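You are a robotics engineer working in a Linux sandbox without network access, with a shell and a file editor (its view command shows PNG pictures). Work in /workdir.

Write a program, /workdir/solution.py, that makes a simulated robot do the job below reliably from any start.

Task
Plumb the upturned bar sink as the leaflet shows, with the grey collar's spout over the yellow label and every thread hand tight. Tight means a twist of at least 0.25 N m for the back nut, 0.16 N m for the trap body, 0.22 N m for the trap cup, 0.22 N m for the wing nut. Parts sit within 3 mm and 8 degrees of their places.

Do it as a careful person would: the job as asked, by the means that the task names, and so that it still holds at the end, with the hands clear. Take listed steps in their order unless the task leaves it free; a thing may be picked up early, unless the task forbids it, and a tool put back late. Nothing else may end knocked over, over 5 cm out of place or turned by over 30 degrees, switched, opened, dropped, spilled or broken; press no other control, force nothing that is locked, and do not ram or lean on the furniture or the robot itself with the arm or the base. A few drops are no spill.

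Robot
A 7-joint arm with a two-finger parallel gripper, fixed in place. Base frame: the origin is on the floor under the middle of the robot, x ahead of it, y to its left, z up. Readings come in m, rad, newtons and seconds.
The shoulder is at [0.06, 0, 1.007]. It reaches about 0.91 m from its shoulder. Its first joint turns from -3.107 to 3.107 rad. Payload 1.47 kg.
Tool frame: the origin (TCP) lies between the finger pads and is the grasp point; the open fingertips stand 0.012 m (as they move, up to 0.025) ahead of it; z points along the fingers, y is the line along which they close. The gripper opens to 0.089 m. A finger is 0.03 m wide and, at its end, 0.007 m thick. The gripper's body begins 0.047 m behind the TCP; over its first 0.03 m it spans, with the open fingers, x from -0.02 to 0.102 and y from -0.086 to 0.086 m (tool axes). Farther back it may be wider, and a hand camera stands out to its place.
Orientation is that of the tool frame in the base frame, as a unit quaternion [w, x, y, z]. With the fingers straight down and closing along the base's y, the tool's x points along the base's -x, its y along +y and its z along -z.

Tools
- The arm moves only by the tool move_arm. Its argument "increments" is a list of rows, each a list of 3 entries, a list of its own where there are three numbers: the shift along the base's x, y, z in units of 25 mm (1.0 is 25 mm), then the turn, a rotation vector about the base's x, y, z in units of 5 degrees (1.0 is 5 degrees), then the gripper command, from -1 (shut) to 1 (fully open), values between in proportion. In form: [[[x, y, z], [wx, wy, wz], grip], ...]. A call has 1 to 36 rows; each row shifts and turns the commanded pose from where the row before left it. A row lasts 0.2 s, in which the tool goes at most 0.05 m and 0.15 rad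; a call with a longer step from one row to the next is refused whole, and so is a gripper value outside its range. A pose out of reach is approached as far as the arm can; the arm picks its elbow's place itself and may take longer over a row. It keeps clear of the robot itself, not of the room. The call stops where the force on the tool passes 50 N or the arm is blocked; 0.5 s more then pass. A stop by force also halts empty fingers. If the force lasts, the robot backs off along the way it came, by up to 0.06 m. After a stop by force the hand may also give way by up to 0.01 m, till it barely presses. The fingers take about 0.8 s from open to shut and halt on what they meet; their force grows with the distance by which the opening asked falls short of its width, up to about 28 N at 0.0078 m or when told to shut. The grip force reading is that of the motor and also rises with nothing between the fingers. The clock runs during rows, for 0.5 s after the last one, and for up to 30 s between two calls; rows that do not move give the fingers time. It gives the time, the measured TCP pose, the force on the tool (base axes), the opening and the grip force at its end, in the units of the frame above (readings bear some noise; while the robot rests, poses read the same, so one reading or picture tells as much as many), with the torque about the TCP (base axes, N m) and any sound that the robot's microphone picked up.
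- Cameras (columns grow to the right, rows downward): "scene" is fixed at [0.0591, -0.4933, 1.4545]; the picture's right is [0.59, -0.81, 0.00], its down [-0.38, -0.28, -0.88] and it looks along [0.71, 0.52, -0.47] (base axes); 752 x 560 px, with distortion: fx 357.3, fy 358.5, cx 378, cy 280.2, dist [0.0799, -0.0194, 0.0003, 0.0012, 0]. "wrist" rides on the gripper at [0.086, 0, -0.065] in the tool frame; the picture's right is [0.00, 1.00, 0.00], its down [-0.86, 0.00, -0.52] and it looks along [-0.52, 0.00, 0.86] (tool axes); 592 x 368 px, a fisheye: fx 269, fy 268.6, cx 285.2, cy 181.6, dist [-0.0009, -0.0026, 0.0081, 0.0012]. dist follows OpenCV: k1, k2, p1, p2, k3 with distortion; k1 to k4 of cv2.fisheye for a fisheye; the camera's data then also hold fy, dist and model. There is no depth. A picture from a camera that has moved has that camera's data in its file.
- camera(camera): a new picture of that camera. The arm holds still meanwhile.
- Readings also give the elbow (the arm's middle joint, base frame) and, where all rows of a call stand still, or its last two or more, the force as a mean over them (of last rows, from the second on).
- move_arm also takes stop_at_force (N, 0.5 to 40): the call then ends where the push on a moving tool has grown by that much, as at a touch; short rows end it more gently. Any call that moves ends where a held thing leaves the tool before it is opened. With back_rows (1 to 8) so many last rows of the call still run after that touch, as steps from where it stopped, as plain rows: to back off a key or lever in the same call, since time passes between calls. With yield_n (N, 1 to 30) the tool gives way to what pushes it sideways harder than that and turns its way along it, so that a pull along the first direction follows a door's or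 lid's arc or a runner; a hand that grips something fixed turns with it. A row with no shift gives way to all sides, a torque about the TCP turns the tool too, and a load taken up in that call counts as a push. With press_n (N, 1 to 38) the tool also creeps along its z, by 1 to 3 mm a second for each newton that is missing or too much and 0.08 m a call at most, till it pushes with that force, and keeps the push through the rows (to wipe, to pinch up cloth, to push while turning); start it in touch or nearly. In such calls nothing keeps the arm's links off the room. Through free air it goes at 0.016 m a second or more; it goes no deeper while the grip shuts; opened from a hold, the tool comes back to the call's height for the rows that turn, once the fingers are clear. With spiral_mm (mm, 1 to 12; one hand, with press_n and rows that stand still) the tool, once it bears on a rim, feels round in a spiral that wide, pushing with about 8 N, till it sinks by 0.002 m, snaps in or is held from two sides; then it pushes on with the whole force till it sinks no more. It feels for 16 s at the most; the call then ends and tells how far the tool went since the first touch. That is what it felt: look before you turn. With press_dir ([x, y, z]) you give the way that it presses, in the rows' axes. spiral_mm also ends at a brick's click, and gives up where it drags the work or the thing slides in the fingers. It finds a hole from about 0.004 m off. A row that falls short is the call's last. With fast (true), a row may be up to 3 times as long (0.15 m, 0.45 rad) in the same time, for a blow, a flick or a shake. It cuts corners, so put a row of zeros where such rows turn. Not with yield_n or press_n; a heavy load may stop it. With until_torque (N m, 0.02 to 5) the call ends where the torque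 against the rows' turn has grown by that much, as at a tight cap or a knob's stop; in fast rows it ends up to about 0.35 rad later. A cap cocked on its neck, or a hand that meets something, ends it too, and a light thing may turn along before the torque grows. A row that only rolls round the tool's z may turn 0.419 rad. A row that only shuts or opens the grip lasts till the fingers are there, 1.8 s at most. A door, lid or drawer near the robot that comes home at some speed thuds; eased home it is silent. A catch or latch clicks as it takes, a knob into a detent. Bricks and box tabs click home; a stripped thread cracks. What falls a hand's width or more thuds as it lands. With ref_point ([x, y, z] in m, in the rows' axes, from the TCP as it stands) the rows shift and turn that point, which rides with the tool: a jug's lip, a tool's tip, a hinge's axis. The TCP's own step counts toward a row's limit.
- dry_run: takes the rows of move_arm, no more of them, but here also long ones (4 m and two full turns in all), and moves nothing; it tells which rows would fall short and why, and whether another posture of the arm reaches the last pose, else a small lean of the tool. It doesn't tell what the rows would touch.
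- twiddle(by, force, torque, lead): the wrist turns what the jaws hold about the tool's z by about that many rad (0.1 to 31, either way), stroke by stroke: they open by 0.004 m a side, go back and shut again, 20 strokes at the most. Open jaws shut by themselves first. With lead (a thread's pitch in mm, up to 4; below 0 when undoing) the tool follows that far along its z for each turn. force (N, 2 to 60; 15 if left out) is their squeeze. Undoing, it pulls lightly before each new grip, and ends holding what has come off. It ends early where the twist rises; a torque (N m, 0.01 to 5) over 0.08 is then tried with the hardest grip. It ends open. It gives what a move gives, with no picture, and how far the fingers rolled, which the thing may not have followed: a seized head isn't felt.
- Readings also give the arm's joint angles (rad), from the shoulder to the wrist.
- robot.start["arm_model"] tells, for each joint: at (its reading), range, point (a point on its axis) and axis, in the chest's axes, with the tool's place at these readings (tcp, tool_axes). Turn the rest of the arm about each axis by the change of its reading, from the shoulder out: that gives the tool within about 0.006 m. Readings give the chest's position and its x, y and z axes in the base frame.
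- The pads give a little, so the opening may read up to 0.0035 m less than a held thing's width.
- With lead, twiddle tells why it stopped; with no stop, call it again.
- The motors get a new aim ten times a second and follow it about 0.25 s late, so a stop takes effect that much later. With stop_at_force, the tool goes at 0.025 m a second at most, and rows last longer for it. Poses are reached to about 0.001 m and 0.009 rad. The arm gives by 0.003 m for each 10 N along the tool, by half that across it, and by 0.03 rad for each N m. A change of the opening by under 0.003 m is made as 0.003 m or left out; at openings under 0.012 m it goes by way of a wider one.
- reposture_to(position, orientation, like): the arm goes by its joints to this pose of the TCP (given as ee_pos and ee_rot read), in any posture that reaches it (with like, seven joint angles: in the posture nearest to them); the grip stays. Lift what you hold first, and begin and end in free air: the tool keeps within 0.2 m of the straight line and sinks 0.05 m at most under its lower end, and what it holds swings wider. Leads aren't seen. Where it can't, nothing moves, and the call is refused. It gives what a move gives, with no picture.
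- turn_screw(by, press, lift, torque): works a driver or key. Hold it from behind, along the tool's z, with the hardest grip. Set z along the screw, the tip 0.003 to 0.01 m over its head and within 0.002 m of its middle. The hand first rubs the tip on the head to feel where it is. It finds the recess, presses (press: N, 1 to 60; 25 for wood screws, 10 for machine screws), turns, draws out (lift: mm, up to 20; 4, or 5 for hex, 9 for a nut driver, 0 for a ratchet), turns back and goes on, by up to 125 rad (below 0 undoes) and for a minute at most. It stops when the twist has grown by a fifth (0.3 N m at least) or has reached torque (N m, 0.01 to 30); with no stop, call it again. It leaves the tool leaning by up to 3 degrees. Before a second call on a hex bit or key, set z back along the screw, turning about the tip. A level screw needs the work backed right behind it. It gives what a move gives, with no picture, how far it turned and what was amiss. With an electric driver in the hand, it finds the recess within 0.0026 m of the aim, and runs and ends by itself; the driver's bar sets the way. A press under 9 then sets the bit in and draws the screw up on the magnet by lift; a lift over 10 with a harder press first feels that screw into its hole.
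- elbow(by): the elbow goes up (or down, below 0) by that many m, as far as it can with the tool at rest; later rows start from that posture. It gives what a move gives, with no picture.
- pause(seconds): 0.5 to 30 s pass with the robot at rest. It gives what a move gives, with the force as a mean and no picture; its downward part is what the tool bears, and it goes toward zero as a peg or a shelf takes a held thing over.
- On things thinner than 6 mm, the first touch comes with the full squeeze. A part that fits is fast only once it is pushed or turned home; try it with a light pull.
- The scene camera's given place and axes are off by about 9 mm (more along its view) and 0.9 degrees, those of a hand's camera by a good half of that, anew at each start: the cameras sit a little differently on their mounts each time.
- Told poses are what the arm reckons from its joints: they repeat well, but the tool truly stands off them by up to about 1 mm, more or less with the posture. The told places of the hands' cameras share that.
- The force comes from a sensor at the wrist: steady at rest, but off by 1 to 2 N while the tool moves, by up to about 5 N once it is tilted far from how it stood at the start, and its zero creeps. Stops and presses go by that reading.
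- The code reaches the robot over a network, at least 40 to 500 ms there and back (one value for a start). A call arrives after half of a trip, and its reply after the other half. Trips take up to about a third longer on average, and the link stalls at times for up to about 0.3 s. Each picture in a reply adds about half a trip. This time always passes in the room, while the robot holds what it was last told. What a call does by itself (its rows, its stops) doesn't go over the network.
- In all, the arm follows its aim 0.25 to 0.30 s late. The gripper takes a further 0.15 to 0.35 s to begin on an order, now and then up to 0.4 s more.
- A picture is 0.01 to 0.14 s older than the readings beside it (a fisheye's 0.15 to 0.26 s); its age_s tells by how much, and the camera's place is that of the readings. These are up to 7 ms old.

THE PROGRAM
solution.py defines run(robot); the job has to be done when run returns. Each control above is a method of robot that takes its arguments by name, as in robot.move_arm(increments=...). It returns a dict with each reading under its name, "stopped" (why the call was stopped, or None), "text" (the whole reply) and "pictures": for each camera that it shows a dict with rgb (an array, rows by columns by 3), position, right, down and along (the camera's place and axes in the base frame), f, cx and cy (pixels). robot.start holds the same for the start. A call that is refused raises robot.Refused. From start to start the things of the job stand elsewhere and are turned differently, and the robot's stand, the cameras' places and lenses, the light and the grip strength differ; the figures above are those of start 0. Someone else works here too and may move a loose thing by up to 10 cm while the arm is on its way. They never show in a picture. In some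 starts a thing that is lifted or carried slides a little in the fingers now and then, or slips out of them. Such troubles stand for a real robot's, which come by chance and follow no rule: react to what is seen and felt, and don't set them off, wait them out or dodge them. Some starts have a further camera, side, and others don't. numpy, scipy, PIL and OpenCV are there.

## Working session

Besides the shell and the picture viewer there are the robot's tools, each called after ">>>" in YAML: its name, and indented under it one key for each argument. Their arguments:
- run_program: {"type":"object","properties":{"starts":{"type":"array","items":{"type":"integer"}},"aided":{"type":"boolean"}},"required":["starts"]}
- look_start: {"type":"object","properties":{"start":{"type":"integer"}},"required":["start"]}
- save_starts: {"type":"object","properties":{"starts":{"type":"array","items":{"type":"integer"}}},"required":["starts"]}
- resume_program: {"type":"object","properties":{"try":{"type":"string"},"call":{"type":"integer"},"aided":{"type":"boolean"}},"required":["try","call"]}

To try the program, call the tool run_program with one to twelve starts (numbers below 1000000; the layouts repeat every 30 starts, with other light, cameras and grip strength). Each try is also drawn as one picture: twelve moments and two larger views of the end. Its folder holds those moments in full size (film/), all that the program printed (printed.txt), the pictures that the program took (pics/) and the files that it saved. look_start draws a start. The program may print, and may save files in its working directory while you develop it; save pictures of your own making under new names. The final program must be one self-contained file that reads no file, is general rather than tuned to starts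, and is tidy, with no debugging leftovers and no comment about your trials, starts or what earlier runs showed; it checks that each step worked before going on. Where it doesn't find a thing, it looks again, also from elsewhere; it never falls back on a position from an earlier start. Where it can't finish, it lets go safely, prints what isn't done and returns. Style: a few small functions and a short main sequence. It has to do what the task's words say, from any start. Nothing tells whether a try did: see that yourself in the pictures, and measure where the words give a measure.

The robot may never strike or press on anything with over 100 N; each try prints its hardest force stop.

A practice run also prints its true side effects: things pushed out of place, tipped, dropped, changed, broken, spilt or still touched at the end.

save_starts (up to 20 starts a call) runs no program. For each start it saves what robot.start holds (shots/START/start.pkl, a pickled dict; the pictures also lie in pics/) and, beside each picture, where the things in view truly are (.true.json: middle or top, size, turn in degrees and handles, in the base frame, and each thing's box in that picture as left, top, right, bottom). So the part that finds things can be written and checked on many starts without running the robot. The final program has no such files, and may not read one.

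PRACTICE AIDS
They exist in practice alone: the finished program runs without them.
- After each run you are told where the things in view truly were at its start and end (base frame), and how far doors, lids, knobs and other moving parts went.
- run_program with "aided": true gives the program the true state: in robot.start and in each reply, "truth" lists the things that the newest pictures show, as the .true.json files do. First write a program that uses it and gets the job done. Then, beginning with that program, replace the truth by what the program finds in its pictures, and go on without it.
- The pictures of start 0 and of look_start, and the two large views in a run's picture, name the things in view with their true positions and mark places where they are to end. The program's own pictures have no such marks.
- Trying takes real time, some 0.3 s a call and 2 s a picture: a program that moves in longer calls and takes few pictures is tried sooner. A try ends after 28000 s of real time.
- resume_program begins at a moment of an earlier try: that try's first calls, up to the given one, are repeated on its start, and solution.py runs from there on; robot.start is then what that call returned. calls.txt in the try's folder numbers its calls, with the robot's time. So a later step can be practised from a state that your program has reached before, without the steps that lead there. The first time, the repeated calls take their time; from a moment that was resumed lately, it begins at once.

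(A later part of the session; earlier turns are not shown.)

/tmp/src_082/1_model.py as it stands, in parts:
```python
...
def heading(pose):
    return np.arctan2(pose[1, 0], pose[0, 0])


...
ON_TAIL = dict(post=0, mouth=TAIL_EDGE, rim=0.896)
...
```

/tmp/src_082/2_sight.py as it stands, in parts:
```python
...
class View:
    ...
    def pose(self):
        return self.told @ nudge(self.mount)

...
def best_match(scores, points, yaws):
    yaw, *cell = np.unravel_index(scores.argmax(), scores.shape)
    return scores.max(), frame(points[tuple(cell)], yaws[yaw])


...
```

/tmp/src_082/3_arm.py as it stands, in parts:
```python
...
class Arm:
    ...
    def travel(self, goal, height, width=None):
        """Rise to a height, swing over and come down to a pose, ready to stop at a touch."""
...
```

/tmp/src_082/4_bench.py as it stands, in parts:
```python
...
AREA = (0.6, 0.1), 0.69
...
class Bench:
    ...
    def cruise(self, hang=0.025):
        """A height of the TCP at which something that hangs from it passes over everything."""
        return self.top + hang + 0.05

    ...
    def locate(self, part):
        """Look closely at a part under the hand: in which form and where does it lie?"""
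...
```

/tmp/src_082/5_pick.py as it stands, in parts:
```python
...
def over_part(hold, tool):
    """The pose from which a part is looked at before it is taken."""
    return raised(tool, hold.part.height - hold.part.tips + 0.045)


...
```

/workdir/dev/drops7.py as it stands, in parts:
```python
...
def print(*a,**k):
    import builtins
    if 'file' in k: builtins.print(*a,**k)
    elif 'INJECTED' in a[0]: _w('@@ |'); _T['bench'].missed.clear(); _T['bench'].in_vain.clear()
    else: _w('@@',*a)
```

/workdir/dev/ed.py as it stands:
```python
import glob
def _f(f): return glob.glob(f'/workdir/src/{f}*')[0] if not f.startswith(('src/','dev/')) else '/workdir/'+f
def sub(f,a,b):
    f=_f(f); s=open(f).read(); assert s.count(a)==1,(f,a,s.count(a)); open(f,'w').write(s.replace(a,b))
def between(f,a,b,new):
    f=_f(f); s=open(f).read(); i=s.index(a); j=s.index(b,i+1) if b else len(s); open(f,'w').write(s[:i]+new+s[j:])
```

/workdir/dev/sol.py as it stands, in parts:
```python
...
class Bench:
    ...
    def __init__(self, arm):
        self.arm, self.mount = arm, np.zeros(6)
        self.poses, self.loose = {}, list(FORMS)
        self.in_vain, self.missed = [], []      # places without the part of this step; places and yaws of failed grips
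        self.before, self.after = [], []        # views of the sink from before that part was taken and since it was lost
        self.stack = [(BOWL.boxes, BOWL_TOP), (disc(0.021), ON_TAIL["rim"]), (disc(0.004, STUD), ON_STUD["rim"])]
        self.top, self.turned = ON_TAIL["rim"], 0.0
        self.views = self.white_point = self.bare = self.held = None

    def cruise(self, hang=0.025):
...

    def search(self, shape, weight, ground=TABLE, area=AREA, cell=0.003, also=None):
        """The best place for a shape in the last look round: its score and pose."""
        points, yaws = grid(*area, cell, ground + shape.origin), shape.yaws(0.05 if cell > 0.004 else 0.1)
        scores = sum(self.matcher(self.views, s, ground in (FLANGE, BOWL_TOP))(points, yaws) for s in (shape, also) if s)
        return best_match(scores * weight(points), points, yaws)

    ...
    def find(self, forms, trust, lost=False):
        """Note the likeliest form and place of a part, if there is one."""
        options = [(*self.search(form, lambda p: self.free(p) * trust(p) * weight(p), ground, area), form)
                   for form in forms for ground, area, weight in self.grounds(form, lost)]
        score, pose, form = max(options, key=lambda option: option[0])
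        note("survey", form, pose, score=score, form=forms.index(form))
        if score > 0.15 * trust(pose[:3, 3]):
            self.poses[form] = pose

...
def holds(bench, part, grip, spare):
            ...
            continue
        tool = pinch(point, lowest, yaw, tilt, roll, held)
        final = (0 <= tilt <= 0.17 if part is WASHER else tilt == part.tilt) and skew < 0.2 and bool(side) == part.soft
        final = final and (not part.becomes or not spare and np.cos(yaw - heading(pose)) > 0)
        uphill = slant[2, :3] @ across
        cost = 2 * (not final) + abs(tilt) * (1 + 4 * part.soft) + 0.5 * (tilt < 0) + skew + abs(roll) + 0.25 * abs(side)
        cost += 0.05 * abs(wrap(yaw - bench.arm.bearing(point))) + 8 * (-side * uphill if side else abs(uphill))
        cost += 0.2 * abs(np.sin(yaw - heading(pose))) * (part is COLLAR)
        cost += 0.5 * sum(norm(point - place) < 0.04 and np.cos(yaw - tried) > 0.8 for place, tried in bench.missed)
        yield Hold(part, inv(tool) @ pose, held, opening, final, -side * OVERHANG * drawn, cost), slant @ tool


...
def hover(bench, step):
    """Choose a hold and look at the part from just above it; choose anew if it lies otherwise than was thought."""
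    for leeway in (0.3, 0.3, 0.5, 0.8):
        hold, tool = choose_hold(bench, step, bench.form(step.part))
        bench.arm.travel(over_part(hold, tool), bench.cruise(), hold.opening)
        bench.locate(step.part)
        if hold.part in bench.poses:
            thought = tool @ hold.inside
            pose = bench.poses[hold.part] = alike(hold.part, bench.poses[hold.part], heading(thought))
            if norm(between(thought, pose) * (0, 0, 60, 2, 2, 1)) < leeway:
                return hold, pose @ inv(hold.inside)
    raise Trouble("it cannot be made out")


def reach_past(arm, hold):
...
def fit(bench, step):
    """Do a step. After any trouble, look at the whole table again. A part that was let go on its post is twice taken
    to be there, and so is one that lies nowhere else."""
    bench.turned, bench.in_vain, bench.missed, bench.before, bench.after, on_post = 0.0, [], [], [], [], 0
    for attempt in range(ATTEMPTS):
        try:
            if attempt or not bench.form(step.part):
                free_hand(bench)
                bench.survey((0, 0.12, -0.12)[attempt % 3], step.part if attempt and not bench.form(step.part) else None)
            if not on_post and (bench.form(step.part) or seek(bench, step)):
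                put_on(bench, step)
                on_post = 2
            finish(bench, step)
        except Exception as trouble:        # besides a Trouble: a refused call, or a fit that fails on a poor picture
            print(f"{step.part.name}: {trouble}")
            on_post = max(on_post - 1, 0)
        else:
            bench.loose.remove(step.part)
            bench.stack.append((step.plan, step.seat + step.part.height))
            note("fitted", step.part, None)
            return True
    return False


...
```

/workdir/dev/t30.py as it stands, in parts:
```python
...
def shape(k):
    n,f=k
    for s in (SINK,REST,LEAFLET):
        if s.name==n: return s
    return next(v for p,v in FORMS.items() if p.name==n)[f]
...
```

```bash
cd /workdir && cat src/2_sight*
```

```text
# ---------------------------------------------------------------- sight

PLAN, SPACE, SLANT, YAW, MOUNT = [0, 1], [0, 1, 2], [3, 4], [5], [6, 7, 8, 9, 10, 11]      # what a fit may change


class View:
    """A wrist picture that can be read at any point of the room."""

    def __init__(self, picture, mount):
        self.picture, self.mount = picture, mount
        self.told = frame(picture["position"])
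        self.told[:3, :3] = Rotation.from_matrix(np.transpose([picture[k] for k in ("right", "down", "along")])).as_matrix()
        self.rgb = cv2.GaussianBlur(np.asarray(picture["rgb"], np.float32), (0, 0), 0.6)
        red, green, blue = np.log(self.rgb + 4).transpose(2, 0, 1)
        self.tones = np.dstack([(red + green + blue) / 3, red - blue, green - (red + blue) / 2])
        self.tones[self.fingers()] = np.nan

    @property
    def pose(self):
        return self.told @ nudge(self.mount)

    def fingers(self):
        """The broad dark patches that reach from the picture's lower edge up to the fingertips."""
        grey = self.rgb.mean(2)
        dark = cv2.morphologyEx(np.uint8(grey < 0.45 * np.median(grey)), cv2.MORPH_OPEN, np.ones((9, 9), np.uint8))
        dark[:int(self.picture["cy"]) + 20] = 0
        patches = cv2.connectedComponents(dark)[1]
        return cv2.dilate(np.uint8(np.isin(patches, patches[-12:]) & (patches > 0)), np.ones((5, 5), np.uint8)) > 0

    def sample(self, image, points):
        seen, lens = carry(inv(self.pose), points), self.picture
        radius = np.hypot(seen[..., 0], seen[..., 1]) + 1e-9
        angle = np.arctan2(radius, seen[..., 2])
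        scale = angle * np.polyval([*lens["dist"][::-1], 1.0], angle ** 2) / radius
        columns = np.float32(lens["f"] * scale * seen[..., 0] + lens["cx"])
        rows = np.float32(lens["fy"] * scale * seen[..., 1] + lens["cy"])
        return cv2.remap(image, columns, rows, cv2.INTER_LINEAR, borderValue=(np.nan,) * 3)

    def facing(self, outline):
        """Which points of an outline are turned to the lens and not hidden behind one of its rods."""
        rays, rods = self.rays(outline)[0], outline[outline[:, 9] > 0][::2]
        middles = rods[:, :3] - self.pose[:3, 3]
        depth = np.sum(middles * rods[:, 3:6], axis=1) / (rays @ rods[:, 3:6].T + 1e-12)
        hidden = (abs(depth - 0.49) < 0.49) & (norm(depth[..., None] * rays[:, None] - middles, axis=-1) < 0.9 * rods[:, 9])
        return ((np.sum(outline[:, 6:9] * unit(rays), axis=1) < -0.1) | (outline[:, 9] > 0)) & ~hidden.any(1)

    def rays(self, outline):
        """The ray from the lens to each point of an outline, and the direction across the edge there."""
        rays = outline[:, :3] - self.pose[:3, 3]
        across = unit(np.cross(outline[:, 3:6], rays))
        return rays + across * outline[:, 9:], across

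    def contrast(self, outline, shifts, pixels=0.8):
        """How much the colour changes within some pixels across each point of an outline, for each of some shifts."""
        rays, across = self.rays(outline)
        points = self.pose[:3, 3] + rays[:, None] + shifts
        step = pixels * (across * norm(rays, axis=1, keepdims=True) / self.picture["f"])[:, None]
        return np.nan_to_num(norm(self.sample(self.rgb, points + step) - self.sample(self.rgb, points - step), axis=-1))

    def edges(self, outline, reach):
        """The sharpest edge near each point: the plane through it and the lens, and whether there is one."""
        rays, across = self.rays(outline)
        shifts = across[:, None] * np.linspace(-reach, reach, 41)[:, None]
        contrast = self.contrast(outline, shifts)
        best = contrast.argmax(1)
        planes = unit(np.cross(outline[:, 3:6], rays + shifts[np.arange(len(best)), best])) @ self.pose[:3, :3]
        return planes, (best > 0) & (best < 40) & (contrast.max(1) > 8) & self.facing(outline)


def refine(views, outline, pose, free, reaches):
    """Pull an outline onto the edges in some views. Free are entries of the pose's change (0 to 5) and of the
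    camera's mount (6 to 11). Gives the pose and the share of the outline that lies on an edge."""
    mount = views[0].mount
    for reach in reaches:
        found = [view.edges(placed(outline, pose), reach) for view in views]

        def misses(values):
            change = np.zeros(12)
            change[free] = values
            points = carry(pose @ nudge(change[:6]), outline[:, :3])
            pixels = []
            for view, (planes, ok) in zip(views, found):
                seen = carry(inv(view.pose @ nudge(change[6:])), points)
                pixels.append((view.picture["f"] * (np.sum(planes * seen, 1) + outline[:, 9]) / norm(seen, axis=1))[ok])
            return np.concatenate([*pixels, 30 * values])

        best = least_squares(misses, np.zeros(len(free)), loss="cauchy", f_scale=max(0.4, 200 * reach), x_scale=0.001)
        change = np.zeros(12)
        change[free] = best.x
        pose = pose @ nudge(change[:6])
        mount += change[6:]
    in_sight = sum(np.sum(view.facing(placed(outline, pose))) for view in views)
    return pose, np.sum(abs(best.fun[:-len(free)]) < 0.8) / max(in_sight, 1)


def sweep(view, outline, pose, reach, turns, cell=0.001, pixels=0.8):
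    """Of the poses within reach and turned by one of some turns, the one that lays an outline on the most contrast."""
    shifts = grid((0, 0), reach, cell).reshape(-1, 3)
    best = (-1, pose)
    for turn in turns:
        turned = pose @ frame((), turn)
        seen = placed(outline, turned)
        facing = view.facing(seen)
        if facing.any():
            support = np.sqrt(np.minimum(view.contrast(seen[facing], shifts, pixels), 60)).mean(0)
            best = max(best, (support.max(), frame(shifts[support.argmax()]) @ turned), key=lambda option: option[0])
    return best[1]


def trace(view, outline, pose, reach, turns=(0,)):
    """Find an outline within reach of where it should be, and turned by about one of some turns."""
    rough = sweep(view, outline, pose, reach, turns)
    return refine([view], outline, rough, PLAN + YAW * (len(turns) > 1), (0.0013, 0.001, 0.001))


def table_tone(views):
    """The colour of the table: the bluest large surface in front of the robot."""
    points = grid((0.6, 0.15), 0.3, 0.005, TABLE)
    tones = np.vstack([view.sample(view.tones, points).reshape(-1, 3) for view in views])
    tones = tones[np.isfinite(tones[:, 0])]
    return np.median(tones[tones[:, 1] < np.percentile(tones[:, 1], 40)], axis=0)


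def likeness(views, white_point, colour, points):
    """How much points look like a colour, 0 to 1, with most trust in the views from straight above."""
    middle, spread = COLOURS[colour]
    total, weights = 0.0, 0.02
    for view in views:
        like = np.exp(-np.sum(((view.sample(view.tones, points) - white_point - middle) / spread) ** 2, axis=-1) ** 2)
        weight = np.isfinite(like) * unit(view.pose[:3, 3] - points)[..., 2] ** 4
        total, weights = total + weight * np.nan_to_num(like), weights + weight
    return total / weights


def novelty(before, after, points):
    """How much points have changed between two sets of views from the same poses, exposure aside, 0 to 1."""
    total, weights = np.zeros(points.shape[:-1]), 0.2
    for old, new in zip(before, after):
        gain = np.median((new.rgb[::4, ::4] + 4) / (old.rgb[::4, ::4] + 4), axis=(0, 1))
        then = np.minimum(gain * (old.sample(old.rgb, points) + 4), 255 * np.minimum(gain, 1))
        now = np.minimum(new.sample(new.rgb, points) + 4, 255 * np.minimum(gain, 1))
        change = norm(np.log(now / then), axis=-1)
        total, weights = total + np.nan_to_num(1 - np.exp(-(change / 0.17) ** 2)), weights + np.isfinite(change)
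    return total / weights


def matches(cue, shape, points, yaws, surround=1.0):
    """For each yaw and each point of a grid: how much of a cue lies within the shape, less a share of what lies round it."""
    cell = points[0, 1, 0] - points[0, 0, 0]
    band = max(0.007, 3 * cell)
    seen = np.mean([cue(points + (0, 0, z)) for z in shape.levels], axis=0)
    near = grid((0, 0), shape.radius + band, cell)
    scores = []
    for yaw in yaws:
        gap = outside(shape.boxes, carry(frame((), -yaw), near))
        if shape.bore:
            gap = np.maximum(gap, shape.bore - norm(near, axis=-1))
        face = np.clip(0.5 - gap / cell, 0, 1)
        rim = np.clip(0.5 - (gap - band) / cell, 0, 1) - face
        scores.append(cv2.filter2D(seen, -1, face / face.sum() - surround * rim / rim.sum(), borderType=cv2.BORDER_CONSTANT))
    return np.array(scores)


def best_match(scores, points, yaws):
    yaw, *cell = np.unravel_index(scores.argmax(), scores.shape)
    return scores.max(), frame(points[tuple(cell)], yaws[yaw])


def trace_askew(view, form, pose):
    """Find the outline of a flat part that leans on something, whichever way, and does not reach into the table."""
    starts = [pose @ frame((), way) @ leaning(0.4, 0, 0, -way) for way in np.arange(0, 6.2, np.pi / 4)]
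    fits = [refine([view], form.outline, sweep(view, form.outline, start, 0.014, [0], 0.002, 2.5), SPACE + SLANT,
                   (0.004, 0.003, 0.002, 0.0013, 0.001)) for start in starts]
    fits = [fit for fit in fits if fit[0][2, 3] - form.width / 2 * np.sin(slant_of(fit[0])) > TABLE - 0.005]
    return max(fits, key=lambda fit: fit[1], default=(pose, 0))


def recognise(view, match, form, place, ground):
    """Fit a form near a place, by its match with a cue and then by its edges. Gives how well each fits, and the pose."""
    points, yaws = grid(place, 0.04 + form.radius, 0.002, ground + form.origin), form.yaws(0.1)
    near = norm(points[..., :2] - place, axis=-1) < 0.025
    score, pose = best_match(match(points, yaws) * near, points, yaws)
    if form.height > 0.025 or form.becomes or ground in (FLANGE, BOWL_TOP):
        pose = sweep(view, form.outline, pose, 0.024 if form.colour in PALE else 0.012, yaws, 0.002, 2.5)
    level, share = trace(view, form.outline, pose, 0.007, np.arange(-0.15, 0.16, 0.03) if form.period else [0])
    if share < 0.55 and form.height < 0.02 and not form.becomes:
        askew, fit = trace_askew(view, form, raised(pose, 0.008 * (ground < RAILS)))
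        if fit > share + 0.15:
            return score, fit, askew
    return score, share, level
```

```bash
cd /workdir && sed -n 250,318p runs/081_start514/log.txt | cut -c1-170 | grep -v look_round; ls runs/081_start514/pics | sed -n 1,140p | tr '\n' ' ' | cut -c1-2500
```

```text
## survey wing nut score=0.33 form=0 at [0.4816 0.1168 0.744 ] yaw 120.3 ERR [ 0.6 -1.2  0. ] 176.3 tilt 0
197 353.3 seek>hover>travel rep [0.4812, 0.1163, 0.9709] y1.70 t16 j-1.70 F[0.6, -0.2, 0.3] T0.02 o0.006 g0.1 
198 359.5 seek>hover>travel mov [0.4813, 0.1155, 0.8347] y1.70 t15 j-1.84 F[0.6, -0.2, 0.4] T0.03 o0.0496 g0.1 
199 seek>hover camera
## locate wing nut score=0.3 share=0.35 slant=0.0 form=0 all=[[0.3, 0.35], [0.2, 0.34], [0.2, 0.38], [0.2, 0.33]] at [0.4794 0.1134 0.744 ] yaw 140.9 ERR [-1.6 -4.6  0. ]
200 363.4 seek>hover>travel mov [0.4812, 0.1153, 0.9713] y1.70 t15 j-1.70 F[0.7, -0.1, 0.7] T0.02 o0.0496 g0.1 
201 365.4 seek>hover>travel rep [0.4869, 0.1076, 0.9714] y2.46 t44 j-2.52 F[0.4, -0.5, -0.3] T0.01 o0.0496 g0.2 
202 371.6 seek>hover>travel mov [0.4863, 0.1077, 0.8349] y2.47 t44 j-2.66 F[0.3, -0.6, -0.3] T-0.02 o0.0295 g0.1 
203 seek>hover camera
## locate wing nut score=0.61 share=0.72 slant=0.0 form=0 all=[[0.61, 0.72], [0.37, 0.35], [0.37, 0.38], [0.37, 0.38]] at [0.4801 0.1171 0.744 ] yaw 127.3 ERR [-0.9 -0.9 
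204 375.8 pick_up>pick_up>hover>travel mov [0.4864, 0.1073, 0.9714] y2.46 t43 j-2.53 F[0.7, -0.5, -0.4] T0.01 o0.0295 g0.1 
205 377.8 pick_up>pick_up>hover>travel rep [0.4818, 0.1134, 0.9712] y1.82 t10 j-1.73 F[0.7, 0.0, 0.2] T0.01 o0.0295 g0.1 
206 384.1 pick_up>pick_up>hover>travel mov [0.4812, 0.1129, 0.8341] y1.82 t10 j-1.82 F[0.3, 0.1, 0.2] T0.01 o0.0496 g0.1 
207 pick_up>pick_up>hover camera
## locate wing nut score=0.13 share=0.35 slant=0.0 form=0 all=[[0.13, 0.35], [0.08, 0.34], [0.08, 0.26], [0.08, 0.32]] at [0.4937 0.1051 0.744 ] yaw 146.3 ERR [ 12.7 -12.
@@ wing nut: it is not where it was seen
208 388.2 survey>travel mov [0.4807, 0.1131, 1.0401] y1.82 t10 j-1.70 F[0.4, 0.2, 0.0] T0.01 o0.0496 g0.1 
209 391.1 survey>travel rep [0.4388, -0.2432, 1.0396] y-0.57 t0 j0.01 F[0.3, 0.4, 0.1] T-0.01 o0.0496 g0.1 
210 392.1 survey>travel mov [0.4388, -0.2424, 1.0395] y-0.57 t0 j0.01 F[0.4, 0.5, 0.0] T-0.01 o0.0496 g0.1 
211 survey camera
212 395.1 survey>travel rep [0.5069, 0.0572, 1.0394] y0.13 t0 j-0.00 F[0.5, 0.4, 0.2] T-0.01 o0.0496 g0.0 
213 396.9 survey>travel mov [0.5062, 0.0585, 1.0395] y0.13 t0 j0.00 F[0.3, 0.5, 0.2] T-0.02 o0.0496 g0.0 
214 survey camera
215 399.9 survey>travel rep [0.3812, 0.3153, 1.04] y0.78 t0 j-0.01 F[0.4, 0.3, 0.2] T-0.01 o0.0496 g0.1 
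216 401.7 survey>travel mov [0.3803, 0.3166, 1.0402] y0.78 t0 j-0.00 F[0.5, 0.4, 0.0] T-0.01 o0.0496 g0.0 
217 survey camera
218 403.9 survey>travel rep [0.4781, 0.4583, 1.0406] y0.83 t31 j0.01 F[0.6, -0.4, 1.5] T0.04 o0.0496 g0.0 
219 405.0 survey>travel mov [0.4784, 0.4576, 1.0396] y0.83 t31 j0.01 F[0.9, -0.4, 1.4] T0.07 o0.0496 g0.0 
220 survey camera
221 406.9 survey>travel rep [0.6402, 0.2187, 1.0395] y0.36 t31 j-0.01 F[0.5, 0.5, 1.4] T-0.02 o0.0496 g0.2 
222 408.0 survey>travel mov [0.6408, 0.2182, 1.04] y0.36 t31 j-0.01 F[0.9, 0.1, 1.5] T0.01 o0.0496 g0.0 
223 survey camera
224 410.1 survey>travel rep [0.6757, -0.0751, 1.0395] y-0.12 t31 j-0.00 F[0.6, 0.2, 1.1] T-0.04 o0.0496 g0.0 
225 411.1 survey>travel mov [0.6762, -0.0742, 1.0397] y-0.12 t31 j-0.00 F[0.6, 0.3, 1.3] T-0.05 o0.0496 g0.0 
226 survey camera
227 413.1 survey>travel rep [0.5642, -0.3608, 1.0401] y-0.62 t31 j-0.01 F[0.3, 1.0, 1.1] T-0.11 o0.0496 g0.1 
228 414.1 survey>travel mov [0.5643, -0.3602, 1.0399] y-0.62 t31 j-0.01 F[0.3, 0.9, 0.8] T-0.1 o0.0496 g0.0 
229 survey camera
## survey red seal score=1.05 form=0 at [0.492 0.49  0.756] yaw 0.0 ERR [-0.  0.  0.] 97.0 tilt 0
## survey lower black gasket score=0.95 form=0 at [0.408 0.424 0.756] yaw 0.0 ERR [0.  1.  0.5] 97.0 tilt 0
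## survey upper black gasket score=0.85 form=0 at [0.417 0.496 0.756] yaw 0.0 ERR [-0.  -3.   0.5] 97.0 tilt 0
## survey back nut score=0.99 form=0 at [0.594 0.493 0.74 ] yaw 0.0 ERR [ 0. -1.  0.] -178.0 tilt 0
## survey overflow collar score=0.77 form=0 at [0.471 0.589 0.74 ] yaw 171.9 ERR [1.3 0.7 0. ] 2.9 tilt 0
## survey trap cup score=0.84 form=0 at [ 0.375 -0.113  0.74 ] yaw 0.0 ERR [ 1.  -1.   0.5] 178.0 tilt 0
## survey trap body score=1.05 form=0 at [ 0.486 -0.023  0.768] yaw -90.7 ERR [-2.3  2.6  3. ] 1.3 tilt 90
## survey dip tube score=0.55 form=0 at [ 0.636 -0.029  0.74 ] yaw 0.0 ERR [-1.   0.   0.5] 100.0 tilt 0
## survey wing nut score=0.27 form=0 at [0.4815 0.117  0.744 ] yaw 126.1 ERR [ 0.5 -1.   0. ] -177.9 tilt 0
230 428.6 seek>hover>travel rep [0.4822, 0.1134, 0.9713] y1.80 t10 j-1.70 F[0.6, 0.2, 0.6] T0.01 o0.0496 g0.1 
231 435.0 seek>hover>travel mov [0.4824, 0.1131, 0.834] y1.80 t10 j-1.79 F[0.3, 0.0, 0.4] T0.01 o0.0496 g0.0 
232 seek>hover camera
## locate wing nut score=0.13 share=0.31 slant=0.0 form=0 all=[[0.13, 0.31], [0.07, 0.28], [0.07, 0.25], [0.07, 0.31]] at [0.4949 0.1042 0.744 ] yaw 145.6 ERR [ 13.9 -13.
## survey wing nut score=0.16 form=0 at [0.4815 0.117  0.744 ] yaw 126.1 ERR [ 0.5 -1.   0. ] -177.9 tilt 0
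233 444.0 seek>hover>travel mov [0.4822, 0.1126, 0.9715] y1.80 t9 j-1.71 F[0.6, 0.1, 0.4] T0.02 o0.0496 g0.0 
234 445.0 seek>hover>travel rep [0.4823, 0.113, 0.9712] y1.80 t10 j-1.71 F[0.4, 0.0, 0.4] T0.02 o0.0496 g0.1 
235 451.5 seek>hover>travel mov [0.4818, 0.1131, 0.8331] y1.80 t10 j-1.79 F[0.8, 0.1, 0.2] T0.02 o0.0496 g0.1 
236 seek>hover camera
## locate wing nut score=0.13 share=0.26 slant=0.0 form=0 all=[[0.13, 0.26], [0.07, 0.24], [0.07, 0.28], [0.07, 0.26]] at [0.4935 0.1041 0.744 ] yaw 146.8 ERR [ 12.5 -13.
## rake wing nut  at [0.4815 0.117  0.744 ] yaw 0.0 ERR [ 0.5 -1.   0. ] 56.0 tilt 0
## way sink low=[] j=[0.15, 0.11, 0.05, 2.34, 0.25, 0.72, -1.79] at [0.5135 0.0891 0.946 ] yaw -62.3 ERR [   4.7 -144.9  206. ] 25.7 tilt 0
237 455.6 look_again>sight_post>bring>travel mov [0.4823, 0.1124, 0.9713] y1.80 t9 j-1.71 F[0.7, 0.2, 0.1] T0.01 o0.0496 g0.1 
238 460.0 look_again>sight_post>bring>travel rep [0.5129, 0.0892, 0.9708] y-1.09 t0 j1.27 F[0.6, 0.3, 0.3] T-0.01 o0.0496 g0.1 
239 461.9 look_again>sight_post>bring>travel mov [0.5137, 0.0893, 0.9458] y-1.08 t0 j1.28 F[0.5, 0.4, 0.2] T-0.01 o0.0496 g0.0 
240 look_again>sight_post camera
## track sink share=0.62 at [0.508  0.2341 0.74  ] yaw -87.9 ERR [-0.7  0.1  0. ] 0.1 tilt 0
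241 467.0 look_again>sight_post mov [0.5134, 0.0892, 0.8491] y-1.08 t0 j1.29 F[0.6, 0.5, 0.3] T-0.01 o0.0496 g0.0 
242 look_again>sight_post camera
## track sink share=0.56 at [0.5078 0.2346 0.74  ] yaw -88.0 ERR [-1.   0.6  0. ] -0.0 tilt 0
## wings wing nut  at [0.5127 0.0887 0.7645] yaw -2.1 ERR [ 31.7 -29.3  20.5] 53.9 tilt 0
@@ wing nut: it is not on its post
000_scene.json 000_scene.png 000_side.json 000_side.png 000_wrist.json 000_wrist.png 005_wrist.json 005_wrist.png 008_wrist.json 008_wrist.png 012_wrist.json 012_wrist.png 015_wrist.json 015_wrist.png 019_wrist.json 019_wrist.png 023_wrist.json 023_wrist.png 026_wrist.json 026_wrist.png 031_wrist.json 031_wrist.png 034_wrist.json 034_wrist.png 038_wrist.json 038_wrist.png 042_wrist.json 042_wrist.png 046_wrist.json 046_wrist.png 050_wrist.json 050_wrist.png 056_wrist.json 056_wrist.png 067_wrist.json 067_wrist.png 080_wrist.json 080_wrist.png 090_wrist.json 090_wrist.png 092_wrist.json 092_wrist.png 099_wrist.json 099_wrist.png 103_wrist.json 103_wrist.png 106_wrist.json 106_wrist.png 108_wrist.json 108_wrist.png 117_wrist.json 117_wrist.png 123_wrist.json 123_wrist.png 131_wrist.json 131_wrist.png 140_wrist.json 140_wrist.png 143_wrist.json 143_wrist.png 151_wrist.json 151_wrist.png 159_wrist.json 159_wrist.png 165_wrist.json 165_wrist.png 188_wrist.json 188_wrist.png 198_wrist.json 198_wrist.png 213_wrist.json 213_wrist.png 216_wrist.json 216_wrist.png 219_wrist.json 219_wrist.png 222_wrist.json 222_wrist.png 226_wrist.json 226_wrist.png 229_wrist.json 229_wrist.png 232_wrist.json 232_wrist.png 236_wrist.json 236_wrist.png 240_wrist.json 240_wrist.png 245_wrist.json 245_wrist.png 250_wrist.json 250_wrist.png 253_wrist.json 253_wrist.png 256_wrist.json 256_wrist.png 259_wrist.json 259_wrist.png 262_wrist.json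 262_wrist.png 265_wrist.json 265_wrist.png 269_wrist.json 269_wrist.png 273_wrist.json 273_wrist.png 277_wrist.json 277_wrist.png 282_wrist.json 282_wrist.png 284_wrist.json 284_wrist.png 288_wrist.json 288_wrist.png 291_wrist.json 291_wrist.png 294_wrist.json 294_wrist.png 298_wrist.json 298_wrist.png 301_wrist.json 301_wrist.png 304_wrist.json 304_wrist.png 307_wrist.json 307_wrist.png 319_wrist.json 319_wrist.png 322_wrist.json 322_wrist.png 326_wrist.json 326_wrist.png 329_wrist.json 329_wrist.png 332_wrist.json 332_wrist.png 335_wrist.json 335_wrist.png 338_wrist.json 338_wrist.png 
```

```bash
cd /workdir && python3 - <<'E'
import cv2,numpy as np,glob
a=[cv2.imread(f'runs/081_start514/pics/{n}_wrist.png') for n in (240,245,250)]
b=[cv2.resize(cv2.imread(sorted(glob.glob(f'runs/081_start{s}/pics/*_wrist.png'),key=lambda p:int(p.split('/')[-1].split('_')[0]))[-2]),(a[0].shape[1],a[0].shape[0])) for s in (514,516,518)]
cv2.imwrite('/tmp/a.png',np.vstack([np.hstack(a),np.hstack(b)]))
E
sed -n 504,531p runs/081_start518/log.txt | cut -c1-150
```

```text
## survey wing nut score=0.53 form=1 at [ 0.341  -0.0551  0.744 ] yaw -142.3 ERR [0.  2.9 1. ] -100.3 tilt 90
REFUSED seek>hover>travel reposture_to it found no way there; nothing moved
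390 649.0 seek>hover>travel rep [0.4538, -0.2036, 0.9702] y-1.59 t21 j0.88 F[0.3, 0.0, -0.6] T-0.02 o0.0064 g0.1 
REFUSED seek>hover>travel reposture_to it found no way there; nothing moved
391 650.4 seek>hover>travel rep [0.3945, -0.1308, 0.9712] y-2.02 t19 j1.39 F[0.0, 0.3, -0.5] T-0.03 o0.0064 g0.1 
REFUSED seek>hover>travel reposture_to it found no way there; nothing moved
## survey wing nut score=0.32 form=1 at [ 0.341  -0.0551  0.744 ] yaw -142.3 ERR [0.  2.9 1. ] -100.3 tilt 90
REFUSED seek>hover>travel reposture_to it found no way there; nothing moved
392 657.0 seek>hover>travel rep [0.3646, -0.0948, 0.9709] y-2.25 t19 j1.64 F[0.1, 0.5, -0.6] T-0.02 o0.0064 g0.0 
REFUSED seek>hover>travel reposture_to it found no way there; nothing moved
REFUSED seek>hover>travel reposture_to it found no way there; nothing moved
## rake wing nut  at [ 0.341  -0.0551  0.744 ] yaw 0.0 ERR [0.  2.9 1. ] 42.0 tilt 90
393 659.0 seek>rake>travel rep [0.3026, -0.0436, 0.971] y-1.85 t0 j1.66 F[0.0, 0.4, -0.5] T-0.02 o0.0064 g0.1 
394 664.3 seek>rake>travel mov [0.3023, -0.0441, 0.8548] y-1.85 t0 j1.65 F[0.1, 0.2, -0.1] T-0.02 o0.0 g16.6 
395 670.3 seek>rake>feel mov [0.3028, -0.0439, 0.7735] y-1.85 t0 j1.65 F[0.1, 0.3, -0.2] T-0.02 o0.0 g16.7 
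396 672.8 seek>rake>feel mov [0.3239, -0.05, 0.7742] y-1.85 t0 j1.65 F[0.0, 0.1, -0.4] T-0.02 o0.0 g16.4 STOP stopped in row 10: the force on the tool
397 673.6 seek>rake mov [0.3167, -0.0477, 0.7836] y-1.85 t0 j1.65 F[0.1, 0.0, -0.2] T-0.02 o0.0 g16.5 
## way sink low=[] j=[-0.22, -0.3, 0.05, 2.98, 0.03, 0.46, 1.65] at [0.3464 0.0397 0.946 ] yaw -141.8 ERR [-141.7  -31.1  206. ] 25.2 tilt 0
398 675.2 look_again>sight_post>bring>travel mov [0.3161, -0.0477, 0.9702] y-1.85 t0 j1.64 F[0.2, 0.1, -0.7] T-0.02 o0.0 g17.0 
399 677.0 look_again>sight_post>bring>travel rep [0.3469, 0.0398, 0.971] y-2.48 t0 j2.60 F[-0.2, 0.2, -0.4] T-0.02 o0.0 g16.9 
400 678.6 look_again>sight_post>bring>travel mov [0.3463, 0.0399, 0.9463] y-2.48 t0 j2.60 F[0.1, 0.1, -0.1] T-0.02 o0.0 g16.1 
401 look_again>sight_post camera
## track sink share=0.67 at [0.4878 0.0702 0.74  ] yaw -167.6 ERR [-0.3 -0.6  0. ] -0.6 tilt 0
402 683.2 look_again>sight_post mov [0.3464, 0.0396, 0.849] y-2.48 t0 j2.59 F[0.1, 0.1, -0.3] T-0.01 o0.0 g16.4 
403 look_again>sight_post camera
## track sink share=0.61 at [0.4878 0.0703 0.74  ] yaw -167.7 ERR [-0.3 -0.6  0. ] -0.7 tilt 0
## wings wing nut  at [0.343  0.0376 0.7645] yaw 127.0 ERR [-2.  95.6 21.5] 166.0 tilt 90
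@@ wing nut: it is not on its post
```

View /tmp/a.png

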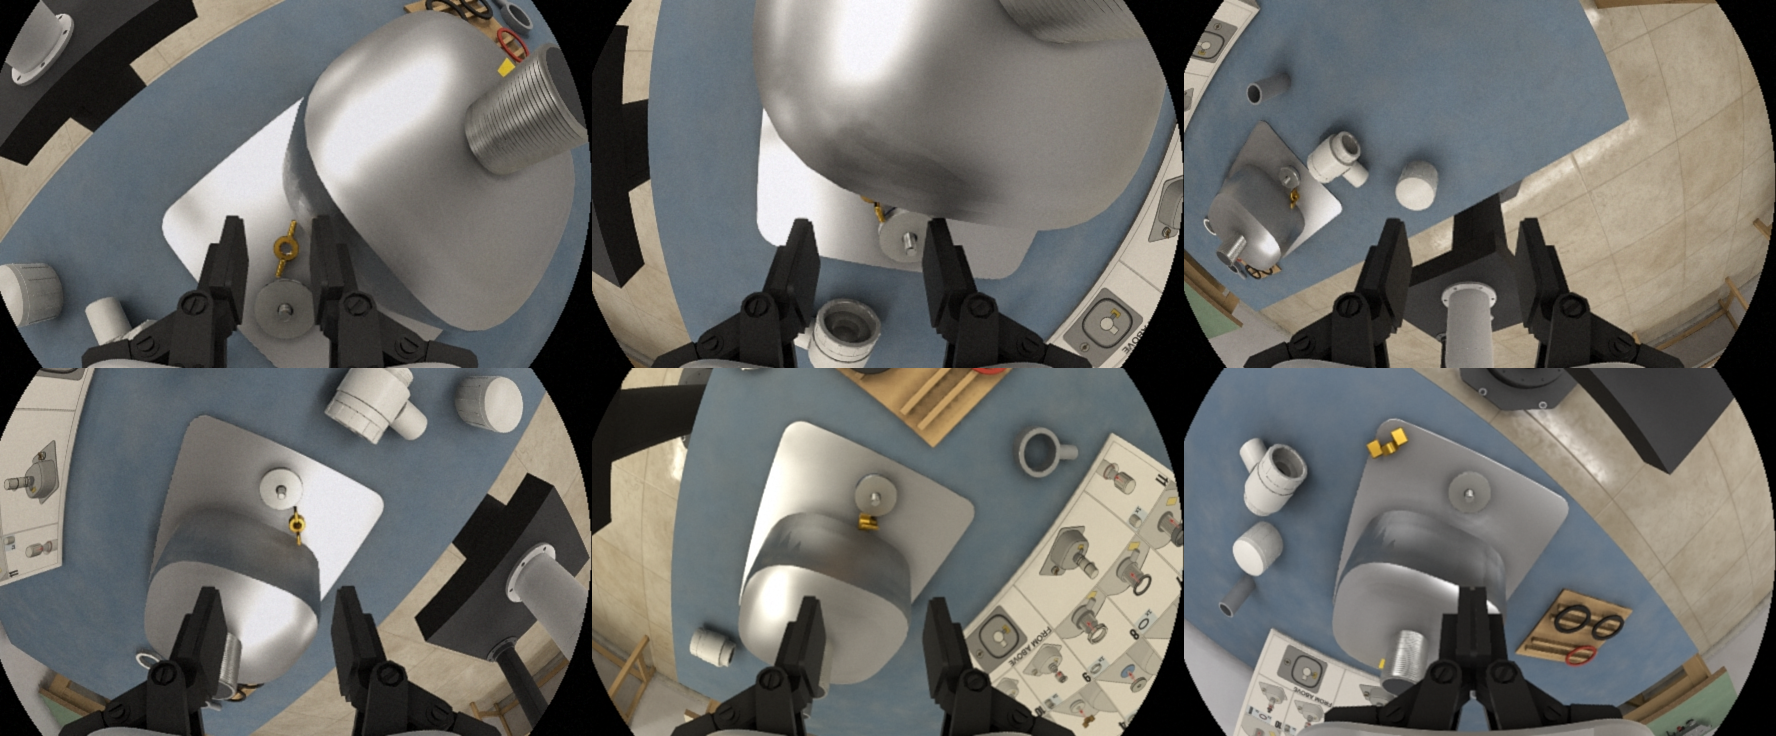

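```bash
cd /workdir/dev && cat > p.py <<'E'
from ed import *
sub('4_','''        self.in_vain, self.missed = [], []      # places without the part of this step; places and yaws of failed grips
        self.before, self.after = [], []        # views of the sink from before that part was taken and since it was lost
''','')
sub('4_','''        self.top, self.turned = ON_TAIL["rim"], 0.0
        self.views = self.white_point = self.bare = self.held = None
''','''        self.top = ON_TAIL["rim"]
        self.views = self.white_point = self.bare = self.held = None
        self.begin_step()

    def begin_step(self):
        self.turned = 0.0
        self.in_vain = []                       # places without the part of this step
        self.missed, self.blind = [], []        # places and yaws of failed grips and of failed looks
        self.before, self.after = [], []        # views of the sink from before the part was taken and since it was lost
''')
sub('4_','''area=AREA, cell=0.003, also=None):''','''area=AREA, cell=0.003, also=None, least=0):''')
sub('4_','''return best_match(scores * weight(points), points, yaws)''','''return best_match(scores * (scores > least) * weight(points), points, yaws)''')
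sub('4_','''trust(p) * weight(p), ground, area), form)''','''trust(p) * weight(p), ground, area, least=0.15), form)''')
sub('4_','''        if score > 0.15 * trust(pose[:3, 3]):''','''        if score > 0:''')
sub('5_','''        cost += 0.5 * sum(norm(point - place) < 0.04 and np.cos(yaw - tried) > 0.8 for place, tried in bench.missed)
''','''        cost += 0.5 * sum(norm(point - place) < 0.04 and np.cos(yaw - tried) > 0.8 for place, tried in bench.missed)
        cost += 1.3 * sum(norm(lying[:3, 3] - place) < 0.015 and np.cos(yaw - tried) > 0.9 for place, tried in bench.blind)
''')
sub('5_','''        bench.arm.travel(over_part(hold, tool), bench.cruise(), hold.opening)
        bench.locate(step.part)
        if hold.part in bench.poses:
            thought = tool @ hold.inside
''','''        thought = tool @ hold.inside
        bench.blind.append((thought[:3, 3], heading(tool)))
        bench.arm.travel(over_part(hold, tool), bench.cruise(), hold.opening)
        bench.locate(step.part)
        bench.blind.pop()
        if hold.part in bench.poses:
''')
sub('6_','''    bench.turned, bench.in_vain, bench.missed, bench.before, bench.after, on_post = 0.0, [], [], [], [], 0
''','''    bench.begin_step()
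    on_post = 0
''')
E
python3 p.py; cd ..; grep -n "def heading" -A6 src/*; grep -n "def hand(" -A6 src/*; sed -i "s/_T\['bench'\].in_vain.clear()/_T['bench'].in_vain.clear(); _T['bench'].blind.clear()/" dev/drops[567].py; cat src/3_arm*
```

```text
src/1_model.py:69:def heading(pose):
src/1_model.py-70-    return np.arctan2(pose[1, 0], pose[0, 0])
src/1_model.py-71-
src/1_model.py-72-
src/1_model.py-73-def slant_of(pose):
src/1_model.py-74-    return np.arcsin(min(norm(pose[2, :2]), 1))
src/1_model.py-75-
src/1_model.py:31:def hand(pos, yaw, tilt=0.0, roll=0.0):
src/1_model.py-32-    """A tool pose: fingers down, the camera on the side of yaw, leaning back by tilt."""
src/1_model.py-33-    return frame(pos, yaw, -tilt, np.pi + roll)
src/1_model.py-34-
src/1_model.py-35-
src/1_model.py-36-def leaning(lean, x, z=0.0, spin=0.0):
src/1_model.py-37-    """The frame of a thing that has its foot at x and z, is spun about its axis and leans towards x."""

# ---------------------------------------------------------------- the arm

WRIST_LIMIT = 2.9       # of the last joint, either way
SQUEEZE = 0.011         # the fingers are told to shut by this much less than a part's width
CAMERA = (0.086, 0, -0.065)
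CROSSING = 0.56         # the wrist keeps within this radius while the arm swings round


def tip(width):
    """How far the fingertips stand ahead of the TCP at an opening."""
    return np.sqrt(0.055 ** 2 - (width / 2 - 0.009) ** 2) - 0.0297


def hand_balls(width, tool):
    """Balls that cover the fingers, the gripper and the camera at a tool pose, each as its middle and radius."""
    finger = [(x, width / 2 + y, z, radius) for x in (-0.011, 0, 0.011) for y, z, radius in (
        (0.004, tip(width) - 0.004, 0.004), (0.006, tip(width) - 0.018, 0.007), (0.013, -0.02, 0.012), (0.029, -0.04, 0.013))]
    body = [(0, 0.035, -0.075, 0.03), (0, 0, -0.13, 0.045), (0.045, 0, -0.1, 0.025), (0.086, 0, -0.085, 0.027)]
    balls = np.vstack([np.array(finger + body) * (1, side, 1, 1) for side in (1, -1)])
    return np.c_[carry(tool, balls[:, :3]), balls[:, 3]]


class Arm:
    """The robot, with the pose that it was last told (aim) and the one that it reads (pose)."""

    def __init__(self, robot):
        self.robot, start = robot, robot.start
        model, chest = start["arm_model"], frame(start["chest position"])
        chest[:3, :3] = np.transpose(start["chest axes"])
        self.zero, self.limits = np.array(model["at"]), np.array(model["range"]).T
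        self.pivots, self.axes = carry(chest, model["point"]), unit(np.array(model["axis"]) @ chest[:3, :3].T)
        self.tool = frame(carry(chest, model["tcp"]))
        self.tool[:3, :3] = chest[:3, :3] @ np.transpose(model["tool_axes"])
        self.width = start["opening"]
        self.read(start)
        self.aim = self.pose

    def read(self, reply):
        w, x, y, z = reply["ee_rot"]
        self.pose = frame(reply["ee_pos"])
        self.pose[:3, :3] = Rotation.from_quat([x, y, z, w]).as_matrix()
        self.joints, self.opening = np.array(reply["joint angles"]), reply["opening"]
        self.twist, self.stopped = reply["torque"][2], reply["stopped"]
        self.holds = reply["grip_force"] > 0.7 and self.opening > 0.002

    def chain(self, joints):
        """The tool's pose, and each joint's pivot and axis."""
        pose, pivots, axes = np.eye(4), [], []
        turns = Rotation.from_rotvec(self.axes * (joints - self.zero)[:, None]).as_matrix()
        for turn, pivot, axis in zip(turns, self.pivots, self.axes):
            pivots.append(carry(pose, pivot))
            axes.append(pose[:3, :3] @ axis)
            pose = pose @ np.vstack([np.c_[turn, pivot - turn @ pivot], (0, 0, 0, 1)])
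        return pose @ self.tool, np.array(pivots), np.array(axes)

    def bearing(self, pos):
        return np.arctan2(*(pos[:2] - self.pivots[0, :2])[::-1])

    def outwards(self, pose, by):
        return frame(by * unit(pose[:2, 3] - self.pivots[0, :2])) @ pose

    def posture(self, goal, joints=None):
        """Joint angles for a pose, near to some others or else with the elbow up, or None."""
        if joints is None:
            bearing = self.bearing(goal[:3, 3])
            side = np.sign(np.sin(np.arctan2(goal[1, 2], goal[0, 2]) - bearing))
            joints = np.array([bearing, 0.3, 0, 1.5, 0, 1, wrap(bearing - heading(goal))] if goal[2, 2] < -0.3 else
                              [bearing - 0.5 * side, 0.6, 0, 2.1, 1.6 * side, 1.6, -2.8 * side])
        for _ in range(40):
            pose, pivots, axes = self.chain(joints)
            error = between(pose, goal) * (1, 1, 1, 0.3, 0.3, 0.3)
            if norm(error) < 0.0005:
                return joints
            rates = np.r_[np.cross(axes, pose[:3, 3] - pivots).T, 0.3 * axes.T] * (1, 1, 0, 1, 1, 1, 1)
            change = rates.T @ np.linalg.solve(rates @ rates.T + 1e-4 * np.eye(6), error)
            joints = np.clip(joints + change * min(1, 0.4 / abs(change).max()), *self.limits)
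        return None

    def reaches(self, goal):
        """Whether a pose can be held with something to spare in the arm's length and in the wrist."""
        postures = (self.posture(self.outwards(goal, by)) for by in (0.008, 0))
        return all(joints is not None and abs(joints[6]) < WRIST_LIMIT + 0.05 and joints[5] > 0.15 for joints in postures)

    def balls(self, goal, width, joints=None):
        """Balls that cover the hand and the forearm at a pose, with the arm in about some posture."""
        pose, pivots, axes = self.chain(self.posture(goal) if joints is None else joints)
        pivots += (goal - pose)[:3, 3]
        spans = (pivots[3:5], pivots[5] + np.outer((-0.05, 0.05), axes[5]), carry(goal, [(0, 0, -0.15), (0, 0, -0.27)]))
        links = np.vstack([np.linspace(*span, 6) for span in spans])
        return np.vstack([hand_balls(width, goal), np.c_[links, np.full(len(links), 0.045)]])

    def send(self, shift, turn, count, still=0, **options):
        """Shift and turn the aim in some equal rows, then stand still for some. Tells whether the call was stopped."""
        grip = float(np.clip(self.width / 0.0444 - 1, -1, 1))
        row = [(np.divide(shift, count) / 0.025).tolist(), (np.degrees(turn) / count / 5).tolist(), grip]
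        self.read(self.robot.move_arm(increments=[row] * count + [[[0, 0, 0], [0, 0, 0], grip]] * still, **options))
        if self.stopped or "press_n" in options:
            self.aim = self.pose
        else:
            self.aim = frame(self.aim[:3, 3]) @ nudge(np.r_[shift, turn]) @ frame(-self.aim[:3, 3]) @ self.aim
        return bool(self.stopped)

    def go(self, goal, width=None, step=0.04, still=0, **options):
        """Move straight to a pose. Tells whether the call was stopped."""
        self.width = self.width if width is None else width
        shift, turn = np.split(between(self.aim, goal), 2)
        count = int(np.clip(np.ceil(max(norm(shift) / step, norm(turn) / 0.13)), 1, 36 - still))
        return self.send(shift, turn, count, still, **options)

    def move(self, goal, width=None, **options):
        """Move straight through free air, downwards ready to stop at a touch, and once more if the hand ends a little off."""
        if goal[2, 3] < self.aim[2, 3] - 0.002:
            options.setdefault("stop_at_force", 8)
        for _ in range(2):
            stopped = self.go(goal, width, **options)
            miss = norm((goal - self.pose)[:3, 3])
            if miss < 0.0016 and not stopped:
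                return
            self.aim = self.pose
            if stopped or miss > 0.012:
                raise Trouble(f"the hand did not get through ({self.stopped})")

    def feel(self, goal, force=4.0, step=0.003):
        """Move slowly until the pose or a touch. Tells whether it touched."""
        return self.go(goal, step=step, stop_at_force=force)

    def grip(self, width):
        self.go(self.aim, width, still=2)

    def clamp(self, width, curved=False):
        """Shut the fingers on a thing. Tells whether something of that width is between them; a curved wall is
        thinner between the corners of leaning fingers."""
        self.grip(max(width - SQUEEZE, 0))
        return self.holds and self.opening < width + 0.005 and (curved or self.opening > width - 0.005)

    def roll(self, angle, rate=0.4, lead=0.0, **options):
        """Turn the upright hand clockwise as seen from above, by rate in each row, sinking by lead for each rad.
        Gives how far it turned."""
        yaw, wrist = heading(self.pose), self.joints[6]
        self.send((0, 0, -lead * angle), (0, 0, -angle), int(np.clip(np.ceil(abs(angle) / rate), 1, 36)), **options)
        about = self.joints[6] - wrist
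        return about + wrap(yaw - heading(self.pose) - about)

    def settle(self, goal, point):
        """Creep until a point that rides with the tool stands where it does at the goal."""
        for _ in range(4):
            error = carry(goal, point) - carry(self.pose, point)
            if norm(error[:2]) < 0.0004:
                break
            self.send(0.6 * error, (0, 0, 0), 1, still=1)
        self.aim = goal

    def way_up(self, pose, height):
        """Poses that lead from a pose up to a height, drawing in as far as the arm's length asks."""
        way = [pose]
        while way[-1][2, 3] < height - 0.001:
            near_limit = self.posture(self.outwards(way[-1], 0.1)) is None
            above = raised(way[-1], min(height - way[-1][2, 3], 0.07 if near_limit else 1))
            way.append(next((p for p in (self.outwards(above, -by) for by in np.arange(0, 0.12, 0.01))
                             if self.posture(self.outwards(p, 0.008)) is not None), above))
        wrist = norm(carry(way[-1], (0, 0, -0.2))[:2] - self.pivots[0, :2])
        return way[1:] + [self.outwards(way[-1], CROSSING - wrist)] * int(wrist > CROSSING + 0.005)

    def swing(self, goal, joints, splits=2):
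        """Go to a pose by the joints, in two halves if the robot finds no way at once."""
        x, y, z, w = Rotation.from_matrix(goal[:3, :3]).as_quat()
        try:
            self.read(self.robot.reposture_to(position=goal[:3, 3].tolist(), orientation=[w, x, y, z], like=joints.tolist()))
        except self.robot.Refused:
            if not splits:
                raise Trouble("the arm finds no way there") from None
            middle = (self.joints + joints) / 2
            half_way = self.chain(middle)[0]
            self.swing(raised(half_way, (goal - half_way)[2, 3]), middle, splits - 1)
            self.swing(goal, joints, splits - 1)
        self.aim = self.pose if self.stopped else goal
        if self.stopped:
            raise Trouble(f"a move was stopped ({self.stopped})")

    def travel(self, goal, height, width=None):
        """Rise to a height, swing over and come down to a pose, ready to stop at a touch."""
        for pose in self.way_up(self.aim, height):
            self.move(pose)
        first, *rest = [goal, *self.way_up(goal, height)][::-1]
        joints = self.posture(first)
        if joints is None:
            raise Trouble("a pose is out of reach")
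        self.swing(first, joints)
        for pose in rest or [goal]:
            self.move(pose, width, stop_at_force=8)
```

```bash
cd /workdir && cat dev/build.py; tail -40 dev/shim.py; for s in 514 516 518; do echo == $s; grep -n -B2 "^@@ |" runs/081_start$s/log.txt | tail -3 | cut -c1-120; done; sed -n 205,212p runs/081_start514/calls.txt | cut -c1-150
```

```text
import glob,sys
s=''.join(open(f).read() for f in sorted(glob.glob('/workdir/src/[0-9]_*.py')))
open('/workdir/dev/sol.py','w').write(s)
if len(sys.argv)>1:
    for f in sys.argv[2:]: s+='\n\n'+open(f).read()
    open('/workdir/solution.py','w').write(s)
        if t:
            o,y=_origin(t); s+=f" ERR {np.round(1000*(pose[:3,3]-o),1)} {np.degrees(wrap(heading(pose)-y)):.1f} tilt {t['tilt']}"
    _w(s)
class _Spy:
    def __init__(s,r): s.r=r; s.start=r.start; s.Refused=r.Refused
    def __getattr__(s,name):
        def call(**k):
            who='>'.join(f.name for f in _tb.extract_stack()[:-1] if f.name in globals() and f.name not in('run','_run','fit','put_on','fetch','finish','_pick') or f.name in('travel','settle','survey','feel','grip','roll'))
            try: r=getattr(s.r,name)(**k)
            except s.Refused as e: _w('REFUSED',who,name,e); raise
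            _T['n']+=1; _T['last']=r
            if name=='camera':
                _T['things']=r.get('truth',[]); _w(_T['n'],who,'camera')
                b=_T.get('bench'); h=b and b.held
                _T['meta'].append(dict(n=_T['n'],who=who,truth=_T['things'],mount=b and b.mount.copy(),pose=b and b.arm.pose.copy(),opening=b and b.arm.opening,white=b and b.white_point,
                    held=h and (h.part.name,_form(h.part),h.inside.copy()),poses=b and {(k.name,_form(k)):v.copy() for k,v in b.poses.items()}))
                import pickle; pickle.dump(_T['meta'],open('meta.pkl','wb'))
                return r
            _T['time']=r['time']
            w,x,y,z=r['ee_rot']; R=Rotation.from_quat([x,y,z,w]).as_matrix()
            extra=[l for l in r['text'].split('\n') if l.split(':')[0] not in ('time','ee_pos','ee_rot','wrist_force','torque','opening','grip_force','joint angles','elbow','chest position','chest axes','mean force','stopped','joints allow a turn about the tool\'s z of') and l!=r['stopped']]
            _w(_T['n'],f"{r['time']}",who,name[:3],*[a for a in k if a in('press_n','spiral_mm')],r['ee_pos'],f"y{np.arctan2(R[1,0],R[0,0]):.2f} t{np.degrees(np.arccos(np.clip(-R[2,2],-1,1))):.0f} j{r['joint angles'][6]:.2f} F{r['wrist_force']} T{r['torque'][2]} o{r['opening']} g{r['grip_force']}",('STOP '+r['stopped'][:110]) if r['stopped'] else '',*extra)
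            return r
        return call
_run=run
_init=Bench.__init__
def _i(s,arm): _init(s,arm); _T['bench']=s
Bench.__init__=_i
_pick=pick_up
def pick_up(bench,step):
    _pick(bench,step)
    if _T['aided']: _R.camera(camera='wrist'); note('took',bench.held.part,bench.arm.pose@bench.held.inside)
def print(*a,**k):
    import builtins
    builtins.print(*a,**k)
    if 'file' not in k: _w('@@',*a)
def run(robot):
    global _R
    _R=_Spy(robot); _T['aided']='truth' in robot.start
    _run(_R)
== 514
217-173 307.3 line_up mov [0.4535, 0.106, 0.8934] y-1.16 t0 j1.42 F[0.2, 0.2, 0.2] T-0.01 o0.034 g0.0 
218-174 309.3 line_up>grip mov [0.4535, 0.1061, 0.8933] y-1.16 t0 j1.42 F[0.2, 0.2, 0.0] T-0.01 o0.006 g0.0 
219:@@ |
== 516
239-186 333.8 line_up mov [0.611, 0.1717, 0.8643] y1.40 t0 j-1.09 F[-0.2, -0.1, -0.2] T0.0 o0.0339 g0.0 
240-187 335.6 line_up>grip mov [0.6111, 0.1718, 0.8641] y1.40 t0 j-1.09 F[-0.2, -0.1, -0.2] T0.0 o0.0059 g0.1 
241:@@ |
== 518
471-366 608.4 line_up mov [0.3556, -0.0304, 0.9005] y2.64 t0 j-2.72 F[0.1, 0.0, -0.4] T-0.02 o0.034 g0.0 
472-367 610.0 line_up>grip mov [0.3558, -0.0304, 0.9005] y2.64 t0 j-2.72 F[0.1, 0.1, -0.3] T-0.02 o0.0064 g0.1 
473:@@ |
205 377.8 s reposture_to
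206 384.1 s move_arm
207 384.3 s camera
208 388.2 s move_arm
209 391.1 s reposture_to
210 392.1 s move_arm
211 392.4 s camera
212 395.1 s reposture_to
```

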